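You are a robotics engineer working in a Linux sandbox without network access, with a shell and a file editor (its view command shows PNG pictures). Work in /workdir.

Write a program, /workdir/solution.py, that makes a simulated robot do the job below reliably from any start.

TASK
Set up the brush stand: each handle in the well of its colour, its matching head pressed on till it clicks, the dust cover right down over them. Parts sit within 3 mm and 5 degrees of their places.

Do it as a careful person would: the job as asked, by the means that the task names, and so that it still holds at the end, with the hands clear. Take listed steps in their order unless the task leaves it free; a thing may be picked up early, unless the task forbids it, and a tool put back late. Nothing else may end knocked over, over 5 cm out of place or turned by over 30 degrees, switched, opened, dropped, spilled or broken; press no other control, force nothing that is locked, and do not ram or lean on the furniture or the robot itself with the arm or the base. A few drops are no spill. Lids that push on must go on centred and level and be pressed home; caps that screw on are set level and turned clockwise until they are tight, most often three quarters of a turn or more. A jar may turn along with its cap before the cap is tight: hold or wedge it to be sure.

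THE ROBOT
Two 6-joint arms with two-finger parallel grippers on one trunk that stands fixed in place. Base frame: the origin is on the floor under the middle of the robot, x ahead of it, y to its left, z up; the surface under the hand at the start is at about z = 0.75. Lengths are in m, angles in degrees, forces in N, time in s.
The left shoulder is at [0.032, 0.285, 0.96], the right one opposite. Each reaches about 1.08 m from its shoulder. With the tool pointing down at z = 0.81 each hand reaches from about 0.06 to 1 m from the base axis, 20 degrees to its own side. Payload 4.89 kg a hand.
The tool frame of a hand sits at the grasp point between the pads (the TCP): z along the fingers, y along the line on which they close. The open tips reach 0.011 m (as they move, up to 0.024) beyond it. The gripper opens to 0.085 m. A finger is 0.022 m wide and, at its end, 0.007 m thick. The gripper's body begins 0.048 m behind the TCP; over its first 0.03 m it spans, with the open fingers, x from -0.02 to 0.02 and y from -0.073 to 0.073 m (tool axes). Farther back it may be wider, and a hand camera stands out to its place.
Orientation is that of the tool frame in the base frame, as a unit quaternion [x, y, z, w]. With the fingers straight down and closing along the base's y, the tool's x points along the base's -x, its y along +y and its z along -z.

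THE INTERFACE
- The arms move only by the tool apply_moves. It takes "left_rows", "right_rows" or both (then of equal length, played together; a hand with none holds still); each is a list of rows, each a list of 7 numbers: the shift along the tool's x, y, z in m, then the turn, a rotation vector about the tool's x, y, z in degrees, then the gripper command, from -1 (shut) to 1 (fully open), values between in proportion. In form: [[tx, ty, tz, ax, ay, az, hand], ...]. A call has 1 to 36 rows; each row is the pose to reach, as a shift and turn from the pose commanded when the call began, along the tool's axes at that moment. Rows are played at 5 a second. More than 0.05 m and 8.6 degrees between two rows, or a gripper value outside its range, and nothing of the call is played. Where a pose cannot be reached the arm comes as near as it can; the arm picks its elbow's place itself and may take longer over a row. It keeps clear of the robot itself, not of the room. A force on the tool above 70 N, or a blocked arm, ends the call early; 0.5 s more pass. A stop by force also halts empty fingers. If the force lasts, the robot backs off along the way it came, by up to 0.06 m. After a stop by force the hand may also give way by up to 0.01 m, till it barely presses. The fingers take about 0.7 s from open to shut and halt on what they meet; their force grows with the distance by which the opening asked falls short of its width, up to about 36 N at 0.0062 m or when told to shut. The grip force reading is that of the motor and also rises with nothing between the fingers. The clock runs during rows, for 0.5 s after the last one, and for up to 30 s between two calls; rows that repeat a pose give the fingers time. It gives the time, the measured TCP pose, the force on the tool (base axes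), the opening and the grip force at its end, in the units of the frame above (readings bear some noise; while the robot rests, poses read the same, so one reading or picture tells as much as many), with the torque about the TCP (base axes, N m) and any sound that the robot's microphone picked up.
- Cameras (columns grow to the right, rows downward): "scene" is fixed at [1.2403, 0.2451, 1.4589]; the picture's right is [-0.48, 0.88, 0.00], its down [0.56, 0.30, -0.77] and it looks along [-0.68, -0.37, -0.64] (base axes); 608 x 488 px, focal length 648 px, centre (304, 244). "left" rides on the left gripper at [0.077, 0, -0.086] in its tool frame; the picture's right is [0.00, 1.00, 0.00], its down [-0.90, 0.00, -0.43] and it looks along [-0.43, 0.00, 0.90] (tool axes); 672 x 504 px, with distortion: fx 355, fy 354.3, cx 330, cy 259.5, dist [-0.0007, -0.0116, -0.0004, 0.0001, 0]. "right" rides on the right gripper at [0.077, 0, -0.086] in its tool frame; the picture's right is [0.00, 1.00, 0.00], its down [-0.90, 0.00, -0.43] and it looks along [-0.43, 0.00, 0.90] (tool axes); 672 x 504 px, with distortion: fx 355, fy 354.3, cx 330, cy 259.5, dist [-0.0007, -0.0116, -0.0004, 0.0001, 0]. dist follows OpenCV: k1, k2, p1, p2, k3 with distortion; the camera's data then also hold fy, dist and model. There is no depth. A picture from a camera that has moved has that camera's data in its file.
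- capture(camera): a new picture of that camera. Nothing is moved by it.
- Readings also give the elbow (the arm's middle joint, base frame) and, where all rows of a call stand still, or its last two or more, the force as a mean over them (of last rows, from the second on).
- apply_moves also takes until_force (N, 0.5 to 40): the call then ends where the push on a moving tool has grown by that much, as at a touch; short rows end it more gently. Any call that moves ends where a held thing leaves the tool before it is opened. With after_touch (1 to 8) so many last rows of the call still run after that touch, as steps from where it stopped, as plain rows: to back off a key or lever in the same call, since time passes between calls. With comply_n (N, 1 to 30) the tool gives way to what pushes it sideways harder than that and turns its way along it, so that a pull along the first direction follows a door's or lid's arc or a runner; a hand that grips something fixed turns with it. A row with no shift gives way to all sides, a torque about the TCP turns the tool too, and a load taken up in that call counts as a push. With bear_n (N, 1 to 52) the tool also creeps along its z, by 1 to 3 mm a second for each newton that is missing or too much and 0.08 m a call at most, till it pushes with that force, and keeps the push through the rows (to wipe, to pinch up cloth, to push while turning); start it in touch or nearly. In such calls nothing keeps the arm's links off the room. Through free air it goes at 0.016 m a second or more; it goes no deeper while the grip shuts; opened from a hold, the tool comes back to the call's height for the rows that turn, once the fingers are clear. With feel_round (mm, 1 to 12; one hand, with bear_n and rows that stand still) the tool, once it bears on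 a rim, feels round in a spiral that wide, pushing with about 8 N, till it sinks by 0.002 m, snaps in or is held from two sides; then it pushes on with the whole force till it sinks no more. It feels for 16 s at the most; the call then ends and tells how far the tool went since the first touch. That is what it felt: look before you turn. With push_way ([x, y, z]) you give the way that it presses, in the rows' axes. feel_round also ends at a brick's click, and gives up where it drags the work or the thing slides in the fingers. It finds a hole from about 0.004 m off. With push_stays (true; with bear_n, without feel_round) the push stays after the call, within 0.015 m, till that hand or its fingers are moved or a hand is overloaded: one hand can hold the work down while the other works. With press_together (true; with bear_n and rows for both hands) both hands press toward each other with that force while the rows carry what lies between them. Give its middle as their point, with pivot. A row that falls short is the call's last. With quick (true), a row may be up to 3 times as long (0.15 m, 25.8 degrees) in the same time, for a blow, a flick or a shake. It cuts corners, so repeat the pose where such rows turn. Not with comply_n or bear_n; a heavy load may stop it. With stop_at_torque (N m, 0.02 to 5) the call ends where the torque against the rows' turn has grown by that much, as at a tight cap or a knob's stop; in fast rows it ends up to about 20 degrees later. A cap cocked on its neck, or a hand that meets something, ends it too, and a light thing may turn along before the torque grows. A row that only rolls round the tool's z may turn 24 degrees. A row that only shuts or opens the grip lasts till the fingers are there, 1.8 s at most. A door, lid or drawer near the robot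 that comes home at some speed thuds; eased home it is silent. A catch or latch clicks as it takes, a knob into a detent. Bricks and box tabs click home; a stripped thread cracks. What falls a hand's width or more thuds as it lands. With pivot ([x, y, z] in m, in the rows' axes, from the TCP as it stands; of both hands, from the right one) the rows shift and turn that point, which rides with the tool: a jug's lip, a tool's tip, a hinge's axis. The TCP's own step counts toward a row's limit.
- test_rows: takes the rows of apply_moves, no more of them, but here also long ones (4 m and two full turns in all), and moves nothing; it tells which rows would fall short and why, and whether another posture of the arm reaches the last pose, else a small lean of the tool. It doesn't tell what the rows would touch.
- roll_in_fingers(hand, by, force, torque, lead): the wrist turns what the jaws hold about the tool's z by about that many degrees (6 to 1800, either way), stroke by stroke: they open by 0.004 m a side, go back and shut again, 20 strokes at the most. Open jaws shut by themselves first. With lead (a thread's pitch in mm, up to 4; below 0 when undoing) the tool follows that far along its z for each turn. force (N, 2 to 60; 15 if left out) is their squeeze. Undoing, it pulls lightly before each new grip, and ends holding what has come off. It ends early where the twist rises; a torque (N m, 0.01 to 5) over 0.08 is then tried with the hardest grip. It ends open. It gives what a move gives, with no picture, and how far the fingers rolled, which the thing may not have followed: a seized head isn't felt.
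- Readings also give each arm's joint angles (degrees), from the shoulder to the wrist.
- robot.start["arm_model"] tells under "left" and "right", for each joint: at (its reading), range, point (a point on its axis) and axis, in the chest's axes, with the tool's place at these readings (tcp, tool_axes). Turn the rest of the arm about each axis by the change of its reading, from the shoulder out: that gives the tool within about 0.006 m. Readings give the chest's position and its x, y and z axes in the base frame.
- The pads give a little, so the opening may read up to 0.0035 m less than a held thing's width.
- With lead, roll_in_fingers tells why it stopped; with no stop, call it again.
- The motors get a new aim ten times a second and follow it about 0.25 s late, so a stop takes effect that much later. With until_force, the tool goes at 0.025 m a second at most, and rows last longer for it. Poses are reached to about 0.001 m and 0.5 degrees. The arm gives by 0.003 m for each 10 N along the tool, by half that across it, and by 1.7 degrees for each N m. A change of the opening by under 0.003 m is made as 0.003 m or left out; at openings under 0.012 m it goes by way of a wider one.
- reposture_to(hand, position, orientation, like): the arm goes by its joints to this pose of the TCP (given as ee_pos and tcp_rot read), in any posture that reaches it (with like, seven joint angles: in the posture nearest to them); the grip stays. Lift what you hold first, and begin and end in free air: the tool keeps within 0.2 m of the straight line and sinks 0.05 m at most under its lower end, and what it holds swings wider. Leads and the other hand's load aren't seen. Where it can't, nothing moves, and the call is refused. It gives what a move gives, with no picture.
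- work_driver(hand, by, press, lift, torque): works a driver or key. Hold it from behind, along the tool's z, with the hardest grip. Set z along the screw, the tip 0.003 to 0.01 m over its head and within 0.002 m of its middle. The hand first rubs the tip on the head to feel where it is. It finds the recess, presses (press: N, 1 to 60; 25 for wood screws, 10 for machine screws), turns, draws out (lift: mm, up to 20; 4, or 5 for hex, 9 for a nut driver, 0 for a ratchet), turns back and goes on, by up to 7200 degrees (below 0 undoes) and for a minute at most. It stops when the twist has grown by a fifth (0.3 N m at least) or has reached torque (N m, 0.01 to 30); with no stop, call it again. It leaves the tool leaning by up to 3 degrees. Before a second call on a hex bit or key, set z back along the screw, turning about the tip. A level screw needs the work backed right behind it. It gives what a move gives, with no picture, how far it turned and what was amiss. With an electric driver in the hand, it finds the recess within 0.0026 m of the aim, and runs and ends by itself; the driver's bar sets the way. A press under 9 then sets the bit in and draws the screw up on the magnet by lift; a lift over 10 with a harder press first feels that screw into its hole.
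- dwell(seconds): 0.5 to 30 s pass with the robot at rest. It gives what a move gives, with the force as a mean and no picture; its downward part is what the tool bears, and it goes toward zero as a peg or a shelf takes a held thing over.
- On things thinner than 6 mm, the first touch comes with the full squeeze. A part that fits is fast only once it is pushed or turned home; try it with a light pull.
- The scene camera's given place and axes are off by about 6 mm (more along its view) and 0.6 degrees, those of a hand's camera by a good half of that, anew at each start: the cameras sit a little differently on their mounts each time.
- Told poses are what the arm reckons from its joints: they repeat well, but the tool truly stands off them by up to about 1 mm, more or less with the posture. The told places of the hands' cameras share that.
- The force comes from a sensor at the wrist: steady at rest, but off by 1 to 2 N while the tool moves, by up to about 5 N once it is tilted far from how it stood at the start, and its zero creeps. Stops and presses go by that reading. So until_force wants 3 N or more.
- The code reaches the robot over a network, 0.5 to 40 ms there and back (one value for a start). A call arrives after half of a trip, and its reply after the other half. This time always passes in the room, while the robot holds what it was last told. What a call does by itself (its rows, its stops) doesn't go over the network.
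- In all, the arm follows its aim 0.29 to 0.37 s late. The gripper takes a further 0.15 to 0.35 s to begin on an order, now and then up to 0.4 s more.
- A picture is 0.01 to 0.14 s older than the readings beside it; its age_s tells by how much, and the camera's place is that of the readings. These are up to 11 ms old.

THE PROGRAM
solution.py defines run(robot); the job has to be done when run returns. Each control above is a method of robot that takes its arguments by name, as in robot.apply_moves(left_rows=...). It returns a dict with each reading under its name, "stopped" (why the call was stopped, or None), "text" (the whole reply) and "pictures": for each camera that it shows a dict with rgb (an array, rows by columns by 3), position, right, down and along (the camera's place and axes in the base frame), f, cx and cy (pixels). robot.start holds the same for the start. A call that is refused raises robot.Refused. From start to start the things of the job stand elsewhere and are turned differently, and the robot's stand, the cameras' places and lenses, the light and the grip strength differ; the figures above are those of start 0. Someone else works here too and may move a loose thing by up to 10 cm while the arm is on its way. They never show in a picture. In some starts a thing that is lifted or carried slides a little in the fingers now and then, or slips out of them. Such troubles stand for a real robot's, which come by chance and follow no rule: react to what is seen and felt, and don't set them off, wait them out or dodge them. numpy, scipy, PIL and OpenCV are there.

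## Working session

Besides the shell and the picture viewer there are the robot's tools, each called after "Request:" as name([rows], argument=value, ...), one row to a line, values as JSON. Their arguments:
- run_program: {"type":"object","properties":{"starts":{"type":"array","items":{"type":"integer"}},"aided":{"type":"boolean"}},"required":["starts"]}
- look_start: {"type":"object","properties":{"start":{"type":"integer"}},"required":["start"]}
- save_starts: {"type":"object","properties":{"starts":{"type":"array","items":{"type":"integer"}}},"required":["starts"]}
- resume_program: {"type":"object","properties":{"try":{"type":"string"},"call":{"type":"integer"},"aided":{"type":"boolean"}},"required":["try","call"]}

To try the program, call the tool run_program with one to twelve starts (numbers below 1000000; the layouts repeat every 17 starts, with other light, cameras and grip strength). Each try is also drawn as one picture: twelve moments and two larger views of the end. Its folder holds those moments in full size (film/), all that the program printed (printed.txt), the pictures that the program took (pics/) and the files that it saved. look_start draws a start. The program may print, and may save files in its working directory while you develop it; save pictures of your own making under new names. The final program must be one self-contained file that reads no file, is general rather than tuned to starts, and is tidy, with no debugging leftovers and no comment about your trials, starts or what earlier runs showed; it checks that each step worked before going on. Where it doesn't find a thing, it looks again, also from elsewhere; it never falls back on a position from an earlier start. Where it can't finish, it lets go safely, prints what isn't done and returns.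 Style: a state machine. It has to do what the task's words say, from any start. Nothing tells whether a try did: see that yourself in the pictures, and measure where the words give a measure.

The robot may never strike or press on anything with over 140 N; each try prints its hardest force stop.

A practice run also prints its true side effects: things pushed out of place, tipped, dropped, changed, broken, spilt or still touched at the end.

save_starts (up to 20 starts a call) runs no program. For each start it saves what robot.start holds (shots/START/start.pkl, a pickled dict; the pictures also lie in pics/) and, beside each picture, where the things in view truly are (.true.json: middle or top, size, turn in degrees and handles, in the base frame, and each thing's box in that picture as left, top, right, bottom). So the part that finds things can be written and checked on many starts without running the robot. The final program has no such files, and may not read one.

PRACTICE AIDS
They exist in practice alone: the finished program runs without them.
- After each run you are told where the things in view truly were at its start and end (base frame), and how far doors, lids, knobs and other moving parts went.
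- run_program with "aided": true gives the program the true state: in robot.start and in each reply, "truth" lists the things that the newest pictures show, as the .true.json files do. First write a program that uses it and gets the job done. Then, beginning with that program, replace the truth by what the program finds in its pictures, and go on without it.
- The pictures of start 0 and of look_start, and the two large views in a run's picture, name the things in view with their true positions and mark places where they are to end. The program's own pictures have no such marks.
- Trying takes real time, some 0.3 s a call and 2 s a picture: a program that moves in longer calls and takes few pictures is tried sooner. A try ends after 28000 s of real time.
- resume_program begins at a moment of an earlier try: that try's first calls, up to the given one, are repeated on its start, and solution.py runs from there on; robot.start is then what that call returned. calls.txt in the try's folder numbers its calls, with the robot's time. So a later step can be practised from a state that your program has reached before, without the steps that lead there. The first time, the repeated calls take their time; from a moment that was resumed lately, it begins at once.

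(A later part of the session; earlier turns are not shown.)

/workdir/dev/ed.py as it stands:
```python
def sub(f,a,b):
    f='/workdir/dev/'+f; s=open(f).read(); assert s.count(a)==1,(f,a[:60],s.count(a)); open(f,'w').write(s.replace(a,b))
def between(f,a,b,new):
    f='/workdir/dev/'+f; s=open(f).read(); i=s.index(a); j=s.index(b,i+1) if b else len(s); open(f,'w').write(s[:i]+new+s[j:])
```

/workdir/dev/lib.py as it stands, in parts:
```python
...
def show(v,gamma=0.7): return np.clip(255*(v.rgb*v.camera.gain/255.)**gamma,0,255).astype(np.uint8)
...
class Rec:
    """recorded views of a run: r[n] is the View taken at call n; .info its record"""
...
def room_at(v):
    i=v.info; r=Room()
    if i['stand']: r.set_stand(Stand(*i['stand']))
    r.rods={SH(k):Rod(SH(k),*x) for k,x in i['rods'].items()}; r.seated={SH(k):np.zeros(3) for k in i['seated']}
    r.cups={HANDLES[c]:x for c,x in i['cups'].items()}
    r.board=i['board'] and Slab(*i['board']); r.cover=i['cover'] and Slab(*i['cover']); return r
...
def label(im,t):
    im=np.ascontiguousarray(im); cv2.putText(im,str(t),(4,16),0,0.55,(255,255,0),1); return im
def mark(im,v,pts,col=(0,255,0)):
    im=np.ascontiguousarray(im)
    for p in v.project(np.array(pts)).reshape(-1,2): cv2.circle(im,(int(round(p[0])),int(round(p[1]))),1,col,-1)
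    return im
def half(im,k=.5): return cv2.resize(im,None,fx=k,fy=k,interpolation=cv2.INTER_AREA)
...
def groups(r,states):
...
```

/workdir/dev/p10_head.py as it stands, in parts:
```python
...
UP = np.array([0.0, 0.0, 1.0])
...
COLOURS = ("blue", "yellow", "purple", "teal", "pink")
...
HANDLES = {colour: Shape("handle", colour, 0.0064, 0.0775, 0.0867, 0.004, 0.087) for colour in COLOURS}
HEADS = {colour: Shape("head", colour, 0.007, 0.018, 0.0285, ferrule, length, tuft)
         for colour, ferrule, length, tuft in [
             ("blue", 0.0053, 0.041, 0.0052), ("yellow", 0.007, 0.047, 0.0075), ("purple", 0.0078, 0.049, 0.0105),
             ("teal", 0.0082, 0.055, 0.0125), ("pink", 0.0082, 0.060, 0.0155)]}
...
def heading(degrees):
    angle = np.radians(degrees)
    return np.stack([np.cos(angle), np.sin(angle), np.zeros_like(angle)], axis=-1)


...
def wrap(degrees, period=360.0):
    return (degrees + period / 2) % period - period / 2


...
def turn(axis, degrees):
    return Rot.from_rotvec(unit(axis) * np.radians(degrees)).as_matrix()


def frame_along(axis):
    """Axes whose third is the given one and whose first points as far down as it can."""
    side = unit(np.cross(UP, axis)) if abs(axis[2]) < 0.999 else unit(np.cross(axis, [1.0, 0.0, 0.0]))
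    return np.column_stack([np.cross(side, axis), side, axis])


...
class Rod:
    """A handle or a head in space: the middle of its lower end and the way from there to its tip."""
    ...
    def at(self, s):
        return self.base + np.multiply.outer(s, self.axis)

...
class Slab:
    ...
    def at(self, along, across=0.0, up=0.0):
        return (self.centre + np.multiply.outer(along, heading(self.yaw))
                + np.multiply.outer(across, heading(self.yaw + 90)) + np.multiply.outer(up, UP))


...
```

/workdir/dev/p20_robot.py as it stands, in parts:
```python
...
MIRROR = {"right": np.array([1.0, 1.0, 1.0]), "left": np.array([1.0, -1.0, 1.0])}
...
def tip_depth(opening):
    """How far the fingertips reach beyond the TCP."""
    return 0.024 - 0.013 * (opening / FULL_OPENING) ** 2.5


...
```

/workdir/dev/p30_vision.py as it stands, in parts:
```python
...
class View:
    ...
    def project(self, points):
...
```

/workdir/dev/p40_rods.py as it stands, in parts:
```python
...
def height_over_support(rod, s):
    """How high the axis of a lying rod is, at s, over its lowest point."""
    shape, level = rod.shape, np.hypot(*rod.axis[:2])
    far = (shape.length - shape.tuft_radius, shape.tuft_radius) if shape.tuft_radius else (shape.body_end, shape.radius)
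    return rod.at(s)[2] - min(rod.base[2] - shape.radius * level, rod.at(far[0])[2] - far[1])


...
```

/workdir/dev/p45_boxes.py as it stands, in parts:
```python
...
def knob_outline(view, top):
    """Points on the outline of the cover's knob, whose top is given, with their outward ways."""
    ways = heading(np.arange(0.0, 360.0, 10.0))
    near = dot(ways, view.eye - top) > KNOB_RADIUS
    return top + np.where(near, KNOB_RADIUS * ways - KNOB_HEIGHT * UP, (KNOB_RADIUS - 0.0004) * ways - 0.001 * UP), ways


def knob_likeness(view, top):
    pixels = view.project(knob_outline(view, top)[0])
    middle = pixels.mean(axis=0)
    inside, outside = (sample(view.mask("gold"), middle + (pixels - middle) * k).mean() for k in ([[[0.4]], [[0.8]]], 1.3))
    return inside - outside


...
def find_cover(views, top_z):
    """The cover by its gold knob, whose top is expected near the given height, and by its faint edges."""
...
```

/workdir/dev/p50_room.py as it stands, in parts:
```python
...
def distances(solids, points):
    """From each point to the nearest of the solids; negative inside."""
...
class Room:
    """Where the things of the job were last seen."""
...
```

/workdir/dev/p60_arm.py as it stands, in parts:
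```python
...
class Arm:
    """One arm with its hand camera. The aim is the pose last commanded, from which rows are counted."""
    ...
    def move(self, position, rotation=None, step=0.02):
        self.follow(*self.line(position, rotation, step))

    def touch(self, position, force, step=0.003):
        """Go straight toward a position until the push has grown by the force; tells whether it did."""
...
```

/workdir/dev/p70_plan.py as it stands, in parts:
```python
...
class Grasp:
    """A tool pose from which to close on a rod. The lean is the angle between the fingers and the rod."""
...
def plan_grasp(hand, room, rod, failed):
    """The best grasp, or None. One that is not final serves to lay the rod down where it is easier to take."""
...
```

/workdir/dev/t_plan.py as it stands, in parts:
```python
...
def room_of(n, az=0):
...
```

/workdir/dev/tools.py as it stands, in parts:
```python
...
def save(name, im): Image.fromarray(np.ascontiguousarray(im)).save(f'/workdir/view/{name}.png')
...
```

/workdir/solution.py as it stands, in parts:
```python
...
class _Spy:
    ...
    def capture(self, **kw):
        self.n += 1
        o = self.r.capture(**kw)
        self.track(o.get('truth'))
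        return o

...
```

View /workdir/view/a.png

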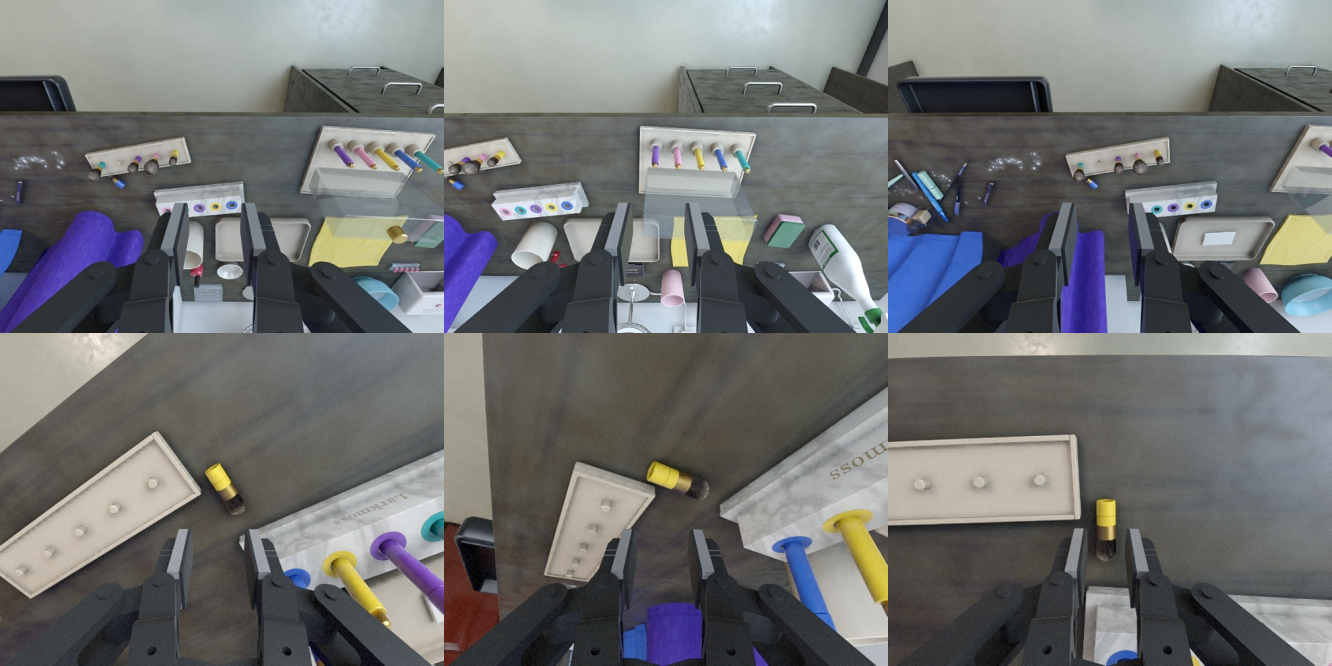

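```bash
cd /workdir; sed -n 228,236p runs/012_start9/calls.txt | cut -c1-200; cat dev/exp2.py | head -40; grep -h -A3 "put_in dust" runs/01*/log.txt | grep touch | cut -c1-100 | head -30
```

```text
228 444.0 s apply_moves
229 444.0 s capture
230 445.9 s apply_moves
231 452.3 s apply_moves
232 452.3 s capture
233 454.6 s apply_moves
234 456.4 s apply_moves
235 457.7 s apply_moves
236 459.0 s apply_moves
def run(robot):
    g = Rig(robot, quiet=True); h = 'right'; Z = np.array([0, 0, 1.0]); g.grip[h] = -1
    p0, R = g.pose(h)
    def rel(d, n=1, hold=2, **kw):
        rows = [[*map(float, R.T @ np.array(d) * k / n), 0, 0, 0, g.grip[h]] for k in range(1, n + 1)]
        g.last = robot.apply_moves(right_rows=rows + rows[-1:] * hold, **kw)
    for dx, dy in [(0,0),(.7,0),(1.2,0),(1.7,0),(-.7,0),(-1.2,0),(-1.7,0),(0,.8),(0,1.4),(0,-.8),(0,-1.4),(0,0)]:
        q = p0 + [dx / 1000, dy / 1000, 0]
        g.move(h, q + 0.006 * Z, R); g.move(h, q - 0.002 * Z, R); a = g.pose(h)[0]
        rel([0, 0, -0.012], 6, 0, until_force=4); print(np.round((a - p0) * 1000, 1), np.round((g.pose(h)[0] - p0) * 1000, 1), g.last['right_force'])
        if dx == dy == 0 and g.last['time_s'] > 130: break
        g.move(h, g.pose(h)[0] + 0.012 * Z, R)
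    for k in range(14):
        rel([0, 0, -0.001], 1, 1); g.show(h, p0, R, 'press ')
        if 'click' in g.last['text']: print(g.last['text'], {k: v for k, v in g.last.items() if not k.startswith(('left', 'right', 'text', 'truth'))})
    g.snap(h, 'pressed')
    for k in range(4): rel([0, 0, 0.003], 2, 2); g.show(h, p0, R, 'pull ')
    g.snap(h, 'pulled')
    [228] touch 4.0: stop off seat [ 0.2 -0.2 -0.3] F [-1.3  1.8 -1.9] w 23.6
    [282] touch 4.0: stop off seat [-0.3  0.4 -0. ] F [0.1 0.5 0.2] w 24.0
    [236] touch 4.0: stop off seat [ 0.2 -0.1  0.5] F [ 0.2 -0.9 -2. ] w 23.7
    [338] touch 4.0: stop off seat [0.5 0.1 0.1] F [-0.1  0.  -2.7] w 24.0
    [230] touch 4.0: stop off seat [-0.3  0.1  0.1] F [ 0.2 -1.1 -2. ] w 24.0
    [246] touch 4.0: stop off seat [ 0.7 -0.3  0.3] F [-0.8  0.  -2.2] w 23.5
    [283] touch 4.0: stop off seat [ 0.1 -0.3 -0.1] F [-0.4  0.8 -1.5] w 23.6
    [264] touch 4.0: stop off seat [ 0.2 -0.5 -0.5] F [-1.3  0.9 -3.4] w 23.6
    [242] touch 4.0: stop off seat [-0.3  0.4  5.6] F [ 2.6  1.7 -1. ] w 23.7
    [243] touch 10.0: stop off seat [-0.3  0.2  5.6] F [2.6 1.2 1. ] w 23.7
    [234] touch 4.0: stop off seat [ 0.2 -0.3 29.1] F [-1.8 -1.7 -3.2] w 24.0
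    [237] touch 4.0: stop off seat [-2.2  0.1 30.1] F [-2.1 -1.9 -2.3] w 24.0
    [240] touch 4.0: stop off seat [ 2.3  0.6 30.1] F [-1.4 -1.5 -2.2] w 24.0
    [276] touch 4.0: stop off seat [ 0.1 -0.3  0.2] F [-1.9 -1.3 -2.1] w 24.0
```

```bash
cd /workdir/dev; cat p10_head.py p20_robot.py p30_vision.py p35_stand.py p40_rods.py p45_boxes.py p50_room.py p60_arm.py > ../solution.py; cat >> ../solution.py <<'E'

def run(robot):
    np.set_printoptions(suppress=True, precision=1)
    st = dict(robot.start); st['pictures'] = robot.capture(camera='right')['pictures']
    class R: pass
    r = R(); r.start = st; r.apply_moves = robot.apply_moves; r.capture = robot.capture
    arm = Arm(r, 'right', Room()); arm.opening = 0
    p0, R0 = arm.position, arm.rotation
    low = R0.T @ np.array([.009, .002, -.175]); b0 = p0 + R0 @ low
    across = heading(-4.0); along = heading(86.0)
    def probe(a, b, yaw=0):
        R1 = turn(UP, yaw) @ R0
        q = b0 + (a * across + b * along) / 1000 - R1 @ low
        arm.move(q + 0.002 * UP, R1)
        t = arm.touch(q - 0.014 * UP, 4.0, 0.002)
        e = (arm.position + arm.rotation @ low - b0) * 1000
        dy = np.degrees(Rot.from_matrix(arm.rotation @ R0.T).as_rotvec()[2])
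        print(f"{a},{b},{yaw}: {'X' if t else 'in'} {e @ across:.1f} {e @ along:.1f} z{e[2]:.1f} y{dy:.2f}", end=' | ')
        arm.move(np.array([*arm.aim[:2], q[2] + 0.002]))
        return not t
    ok = [a for a in (-2, -1.5, -1, -.5, 0, .5, 1, 1.5, 2) if probe(a, 0)]
    a = float(np.mean(ok)) if ok else 0; print()
    ok = [b for b in (-2, -1.5, -1, -.5, 0, .5, 1, 1.5, 2) if probe(a, b)]
    b = float(np.mean(ok)) if ok else 0; print()
    for yaw in (-1, -.6, -.3, .3, .6, 1): probe(a, b, yaw)
E
```

```text
(no output)
```

Request:
resume_program(try="012_start9", call=233, aided=true)

```text
start 9: the program ran to its end; ended at 568 s after 73 calls; force stops 0; side effects: bs cover is still touched; picture: runs/013_start9/film.png
truly, at the start (base frame, m): brush stand middle [0.867, -0.075, 0.771], turned 86.0 degrees; brush handle middle [0.785, 0.138, 0.801], turned 101.0 degrees; brush handle middle [0.761, 0.261, 0.801], turned 101.0 degrees; brush handle middle [0.793, 0.097, 0.801], turned 101.0 degrees; brush handle middle [0.777, 0.179, 0.801], turned 101.0 degrees; brush handle middle [0.769, 0.22, 0.801], turned 101.0 degrees; dust cover middle [0.865, 0.196, 0.843], turned 101.0 degrees; powder brush head middle [0.808, -0.276, 0.788], turned 83.0 degrees; blusher brush head middle [0.698, -0.446, 0.76], turned 21.0 degrees; contour brush head middle [0.803, -0.318, 0.782], turned 83.0 degrees; blending brush head middle [0.813, -0.235, 0.781], turned 83.0 degrees; shader brush head middle [0.798, -0.36, 0.778], turned 83.0 degrees; brush head board middle [0.803, -0.318, 0.758], turned -97.0 degrees; eyebrow pencil cap middle [0.855, -0.623, 0.755], turned 54.0 degrees; pencil drawer middle [0.75, -0.609, 0.691], slid to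 0.068 (shut 0.0, open 0.19); brush pot middle [1.015, -0.225, 0.798], turned -90.0 degrees
truly, at the end (base frame, m): brush stand middle [0.867, -0.075, 0.771], turned 86.0 degrees; brush handle middle [0.862, -0.15, 0.805], turned 81.0 degrees; brush handle middle [0.864, -0.113, 0.805], turned 100.0 degrees; brush handle middle [0.867, -0.075, 0.805], turned 74.0 degrees; brush handle middle [0.87, -0.037, 0.805], turned 66.0 degrees; brush handle middle [0.872, 0.001, 0.805], turned 64.0 degrees; dust cover middle [0.867, -0.075, 0.884], turned 87.0 degrees; powder brush head middle [0.862, -0.151, 0.87], turned 91.0 degrees; blusher brush head middle [0.865, -0.113, 0.868], turned -157.0 degrees; contour brush head middle [0.867, -0.075, 0.865], turned 73.0 degrees; blending brush head middle [0.87, -0.037, 0.864], turned 94.0 degrees; shader brush head middle [0.873, 0.001, 0.86], turned 82.0 degrees; brush pot middle [1.015, -0.225, 0.798], turned -90.0 degrees; swatch tile middle [1.045, -0.03, 0.757], turned -86.0 degrees; vanity tray middle [1.045, -0.03, 0.761], turned -90.0 degrees; brush head board middle [0.803, -0.318, 0.758], turned -97.0 degrees
truly, parts that move: pencil drawer slides from 0 (shut) to 190 (open) mm: 68 at the start, 68 to 68 on the way, 68 at the end; top desk drawer slides from 0 (shut) to 343 (open) mm: 0 at the start, 0 to 0 on the way, 0 at the end
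-2,0,0: X -1.4 0.3 z-5.3 y-0.01 | -1.5,0,0: X -1.5 0.5 z-5.3 y-0.01 | -1,0,0: X -0.7 0.2 z-5.1 y-0.01 | -0.5,0,0: X 0.1 -0.0 z-5.2 y-0.04 | 0,0,0: X 0.2 0.5 z-5.1 y0.00 | 0.5,0,0: in 0.7 0.3 z-14.3 y0.00 | 1,0,0: in 0.9 0.2 z-13.5 y0.00 | 1.5,0,0: in 1.1 -0.4 z-14.2 y0.00 | 2,0,0: X 2.3 -0.0 z-5.5 y0.00 | 
1.0,-2,0: in 1.3 -2.1 z-14.2 y0.04 | 1.0,-1.5,0: in 1.0 -1.5 z-13.7 y0.00 | 1.0,-1,0: in 1.4 -0.9 z-14.3 y0.00 | 1.0,-0.5,0: in 0.8 -0.3 z-13.7 y0.00 | 1.0,0,0: in 0.7 -0.1 z-14.1 y-0.01 | 1.0,0.5,0: X 1.2 0.3 z-5.6 y-0.05 | 1.0,1,0: X 1.4 1.2 z-5.6 y0.11 | 1.0,1.5,0: X 1.0 1.6 z-5.6 y-0.01 | 1.0,2,0: X 1.1 2.4 z-5.8 y-0.04 | 
1.0,-1.0,-1: X 0.9 -0.7 z-5.4 y-0.98 | 1.0,-1.0,-0.6: in 0.6 -1.1 z-14.5 y-0.51 | 1.0,-1.0,-0.3: in 0.5 -1.0 z-13.9 y-0.51 | 1.0,-1.0,0.3: X 1.0 -0.9 z-5.1 y0.72 | 1.0,-1.0,0.6: X 1.6 -1.6 z-5.0 y0.64 | 1.0,-1.0,1: X 0.8 -0.1 z-5.2 y0.96 |
```

```bash
cd /workdir/dev; cat > t_a.py <<'E'
from lib import *
r=Rec('012_start7')
for n in r.info:
    room=room_at(r[n]) if n>200 and n<224 else None
    if room and HEADS['blue'] in room.rods: last=room; ln=n
room=last; rod=room.rods[HEADS['blue']]; print(ln,rod, room.board, room.stand)
ims=[]
for n in (224,226,228):
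    v=r[n]; p=v.project(rod.at(.02)).astype(int); im=show(v)
    x0=int(np.clip(p[0]-100,0,472)); y0=int(np.clip(p[1]-80,0,344))
    ims.append(label(half(im[y0:y0+160,x0:x0+200].copy(),2),n))
save('a',np.hstack(ims))
b=room.board
for s in (0,.018,.041):
    q=rod.at(s)-b.centre; print(s,q@heading(b.yaw)*1000,q@heading(b.yaw+90)*1000,(rod.at(s)[2]-room.table_z)*1000)
E
python3 t_a.py; grep -h "TRUE MOVED" ../runs/01[0-2]*/log.txt | grep -v "handle#\|brush head:" | cut -c1-170 | head -20
```

```text
217 Rod(shape=Shape(kind='head', colour='blue', radius=0.007, body_end=0.018, gold_end=0.0285, gold_radius=0.0053, length=0.041, tuft_radius=0.0052), base=array([ 0.7 , -0.37,  0.76]), axis=array([ 0.09, -0.99, -0.09])) Slab(centre=array([ 0.74, -0.37,  0.76]), yaw=np.float64(90.14862639417822)) Stand(centre=array([ 0.83, -0.21,  0.79]), yaw=np.float64(89.2095970282506), colours=('blue', 'yellow', 'purple', 'teal', 'pink'))
0 -7.129278850649865 38.465172195515166 8.46301872569244
0.018 -24.986072577000506 36.902075621050194 6.822394785400143
0.041 -47.80308678289302 34.9047855536783 4.726041972804351
    [307] TRUE MOVED brush head board: by [-2. -5.  0.] to [0.768, -0.38, 0.758] yaw -88.0->-87.0 tilt 0->0 tcp [0.5, -0.46, 1.081]
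```

View /workdir/view/a.png

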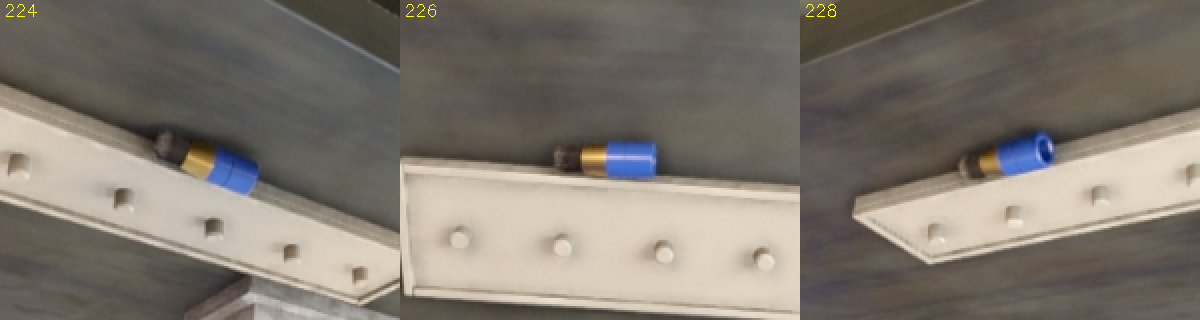

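```bash
cd /workdir/dev; nproc; python3 - <<'E'
from ed import *
between('p70_plan.py','        down, side, _ = frame_along(rod.axis).T','    return grasps + [replace','''        down, length = frame_along(rod.axis)[:, 0], rod.shape.length
        bite = min(height_over_support(rod, 0.0), height_over_support(rod, length)) - 0.0015
        for aside, skew in itertools.product((0.0, -0.004, 0.004, -0.007, 0.007, -0.009, 0.009), (0, -7, 7)):
            rotation = turn(down, skew) @ np.column_stack([np.cross(rod.axis, down), rod.axis, down])
            position = rod.at(length / 2) + rotation @ [aside, 0.0, min(bite, 0.005) - tip_depth(length)]
            grasps.append(Grasp(position, rotation, length, 90, 1.0 + 80 * abs(aside) + abs(skew) / 25))
''')
E
cat > t_mc.py <<'E'
from t_plan import *
from multiprocessing import Pool
def one(k):
    rng=np.random.default_rng(k); n=k%17; room=room_of(n)
    for c in COLOURS:
        room.seated[HANDLES[c]]=np.zeros(3); room.rods.pop(HANDLES[c])
    sh=HEADS[COLOURS[rng.integers(5)]]
    for c in COLOURS:
        if HEADS[c]==sh or rng.random()<.7 or not room.rods[HEADS[c]].upright: room.rods.pop(HEADS[c])
    things=room.things(sh); where=['board','on','stand'][k%3]
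    rise=np.arcsin((sh.tuft_radius-sh.radius)/(sh.length-sh.tuft_radius))
    for _ in range(3000):
        slab=room.stand if where=='stand' else room.board
        c=slab.at(rng.uniform(-.15,.15),rng.uniform(-.07,.07)); yaw=rng.uniform(0,360) if rng.random()<.5 else slab.yaw+180*rng.integers(2)+rng.normal(0,10)
        ax=heading(yaw)*np.cos(rise)+UP*np.sin(rise); base=c-ax*.02; base[2]=.75+sh.radius+(.008 if where=='on' else 0)
        rod=Rod(sh,base,ax); s=np.linspace(.004,sh.length-sh.tuft_radius,9); rr=np.linspace(sh.radius,sh.tuft_radius,9)
        if where=='on':
            q=(rod.at(s)-room.board.centre); 
            if np.abs(q@heading(room.board.yaw)).max()>.1 or np.abs(q@heading(room.board.yaw+90)).max()>.022: continue
            d=(distances(things,rod.at(s)+.0008*UP)-rr).min()
            if d>-.0003: break
        else:
            d=(distances(things,rod.at(s))-rr).min()
            if -.0003<d<.002: break
    else: return None
    room.rods[sh]=rod
    gs=[plan_grasp(h,room,rod,()) for h in MIRROR]; gs=[g for g in gs if g]
    g=min(gs,key=lambda g:g.cost) if gs else None
    q=rod.at(.02)-slab.centre; f=np.sign(heading(slab.yaw+90)[0])
    return where,('none' if not g else 'final' if g.final else 'ends' if g.width>.03 else 'shift'),n,sh.colour,round(q@heading(slab.yaw)*1000),round(f*q@heading(slab.yaw+90)*1000),round(wrap(yaw-slab.yaw))
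if __name__=='__main__':
    out=[o for o in Pool(4).map(one,range(int(sys.argv[1]))) if o]
    print(sorted(Counter(o[:2] for o in out).items()))
    for o in out:
        if o[1]=='none': print(o)
E
OMP_NUM_THREADS=1 OPENBLAS_NUM_THREADS=1 timeout 550 python3 t_mc.py 150
```

```text
2
[(('board', 'ends'), 18), (('board', 'final'), 25), (('board', 'none'), 5), (('board', 'shift'), 2), (('on', 'final'), 41), (('on', 'none'), 6), (('on', 'shift'), 3), (('stand', 'ends'), 8), (('stand', 'final'), 7), (('stand', 'none'), 30), (('stand', 'shift'), 5)]
('stand', 'none', 2, 'pink', 3, 55, -172)
('stand', 'none', 5, 'teal', 128, 55, -112)
('stand', 'none', 11, 'blue', -96, 45, -170)
('stand', 'none', 14, 'blue', 128, 35, 170)
('stand', 'none', 0, 'teal', -147, 9, -11)
('stand', 'none', 12, 'pink', -116, 43, 60)
('stand', 'none', 4, 'yellow', -68, 44, 177)
('stand', 'none', 7, 'teal', -136, 55, -45)
('stand', 'none', 10, 'teal', 128, 30, -30)
('board', 'none', 11, 'pink', 84, 41, 171)
('on', 'none', 12, 'purple', -16, 6, -110)
('stand', 'none', 5, 'yellow', -10, 45, 10)
('stand', 'none', 8, 'teal', -108, 46, 8)
('board', 'none', 12, 'purple', 17, 42, 166)
('stand', 'none', 14, 'blue', 120, 37, -24)
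('stand', 'none', 6, 'blue', 25, 45, 176)
('stand', 'none', 9, 'blue', -129, 4, 3)
('on', 'none', 11, 'blue', 55, -11, 7)
('stand', 'none', 15, 'teal', -91, 53, -11)
('stand', 'none', 1, 'pink', -57, 52, -180)
('stand', 'none', 4, 'pink', 130, -8, 10)
('stand', 'none', 7, 'purple', -113, 59, -101)
('on', 'none', 9, 'blue', -21, 4, -112)
('stand', 'none', 10, 'purple', -40, -52, -144)
('stand', 'none', 16, 'yellow', -39, 47, 14)
('stand', 'none', 5, 'blue', -140, -18, 45)
('stand', 'none', 8, 'purple', 137, -6, -180)
('board', 'none', 12, 'blue', 134, -14, 26)
('stand', 'none', 0, 'purple', -137, -38, -1)
('stand', 'none', 3, 'pink', -139, 33, -33)
('board', 'none', 4, 'blue', 128, -5, 50)
('on', 'none', 5, 'pink', -26, -18, 178)
('stand', 'none', 9, 'teal', 145, 58, -170)
('stand', 'none', 12, 'purple', -78, 45, 10)
('stand', 'none', 15, 'teal', 98, 59, 86)
('stand', 'none', 4, 'teal', -143, -8, -5)
('board', 'none', 5, 'yellow', 90, -48, -43)
('on', 'none', 6, 'blue', 30, 14, -168)
('stand', 'none', 7, 'pink', -11, -49, -24)
('on', 'none', 9, 'purple', 13, 1, -96)
('stand', 'none', 10, 'pink', 40, 46, 172)
```

```bash
cd /workdir/dev; grep -H "saw dust cover" ../runs/01[0-2]*/log.txt | sed 's/..\/runs\///; s/\/log.txt:  */ /; s/saw dust cover//; s/tilt 0\/0//' | awk '{k=$1; $1=""; a[k]=a[k] " |" $0} END{for(k in a) print k, a[k]}' | sort | cut -c1-250; cat > t_a.py <<'E'
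from lib import *
r=Rec('012_start12')
G=groups(r,('survey',))[0]; print(G); V=[r[n] for n in G]; room=room_at(V[0]); print(room.cover, V[0].info['truth']['dust cover'])
c=find_cover(V,.928); print(c)
ims=[]
for v in V:
    im=show(v); im=mark(im,v,knob_outline(v,c.centre)[0]); im=mark(im,v,knob_outline(v,room.cover.centre)[0],(255,0,0)); print(knob_likeness(v,c.centre),knob_likeness(v,room.cover.centre)); ims.append(half(im,.7))
save('a',np.hstack(ims))
E
python3 t_a.py
```

```text
010_start0  | err [-2.9 -8.7 3.4] yaw 97.8/98.0 | err [-0. -0.5 -0.8] yaw 98.1/98.0 | err [-0.1 -0.5 -0.4] yaw 98.1/98.0
010_start1  | err [ 11.3 11.9 -14.7] yaw 89.1/89.0 | err [-13. -16.3 -0.6] yaw 116.9/89.0 | err [-0.9 0.8 -1.7] yaw 88.5/89.0 | err [-0.9 0.8 -0.6] yaw 88.4/89.0
010_start2  | err [-0.6 -0.7 -4.4] yaw 87.5/88.0
011_start2  | err [ 2. 1.3 -5.8] yaw 88.0/88.0 | err [-0.1 -0.7 0.4] yaw 87.9/88.0 | err [-0.1 -0.8 0.4] yaw 87.8/88.0
011_start3  | err [ 9.7 -0.3 1.3] yaw 86.3/86.0 | err [ 1.3 0.9 -3.1] yaw 86.4/86.0 | err [-0. 1.1 0.6] yaw 86.4/86.0 | err [0. 1.2 0.5] yaw 86.3/86.0
011_start4  | err [ 6.6 9.3 -4. ] yaw 100.9/99.0
011_start5  | err [-3.3 -1.9 1.1] yaw 86.5/87.0 | err [0.2 0.1 1.7] yaw 86.5/87.0 | err [ 0.2 -0. 1.7] yaw 86.5/87.0
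011_start6  | err [10.5 2.6 -5.1] yaw 90.6/91.0
012_start10  | err [ 0.5 0. -0.6] yaw 94.7/95.0 | err [ 0.5 -0. -0.3] yaw 94.7/95.0
012_start11  | err [ 9. 8. -14.6] yaw 89.8/89.0 | err [ 0.7 0.7 -0.7] yaw 89.3/89.0 | err [ 0.6 0.4 -0.5] yaw 89.4/89.0
012_start12  | err [-10.8 -6.8 8.6] yaw 86.3/86.0 | err [-16.3 -4.7 -0.7] yaw 76.0/86.0 | err [ 0.4 0.3 -1.5] yaw 86.1/86.0 | err [ 0.1 0.1 -0.9] yaw 86.0/86.0
012_start7  | err [ 0.3 6. -1.2] yaw 92.0/91.0
012_start8  | err [ 15.9 2.8 -14.2] yaw 97.8/98.0 | err [ 0.8 -0.4 0.1] yaw 98.1/98.0 | err [ 0.8 -0.4 0.2] yaw 98.0/98.0
012_start9  | err [ 1.5 -0.7 -5.9] yaw 100.5/101.0 | err [ 0.7 1.3 -0. ] yaw 101.1/101.0 | err [0.7 1.2 0. ] yaw 100.9/101.0
[28, 30, 32]
Slab(centre=array([0.93, 0.26, 0.94]), yaw=86.26202265310442) {'tilt': 0, 'yaw': 86.0, 'name': 'dust cover', 'centre': [0.936, 0.263, 0.843], 'size': [0.204, 0.06, 0.17], 'foot_top_z': [0.758, 0.928]}
Slab(centre=array([0.92, 0.26, 0.93]), yaw=76.014877295847)
0.7860342 0.21247208
0.3892791 0.31261533
0.0 0.0
```

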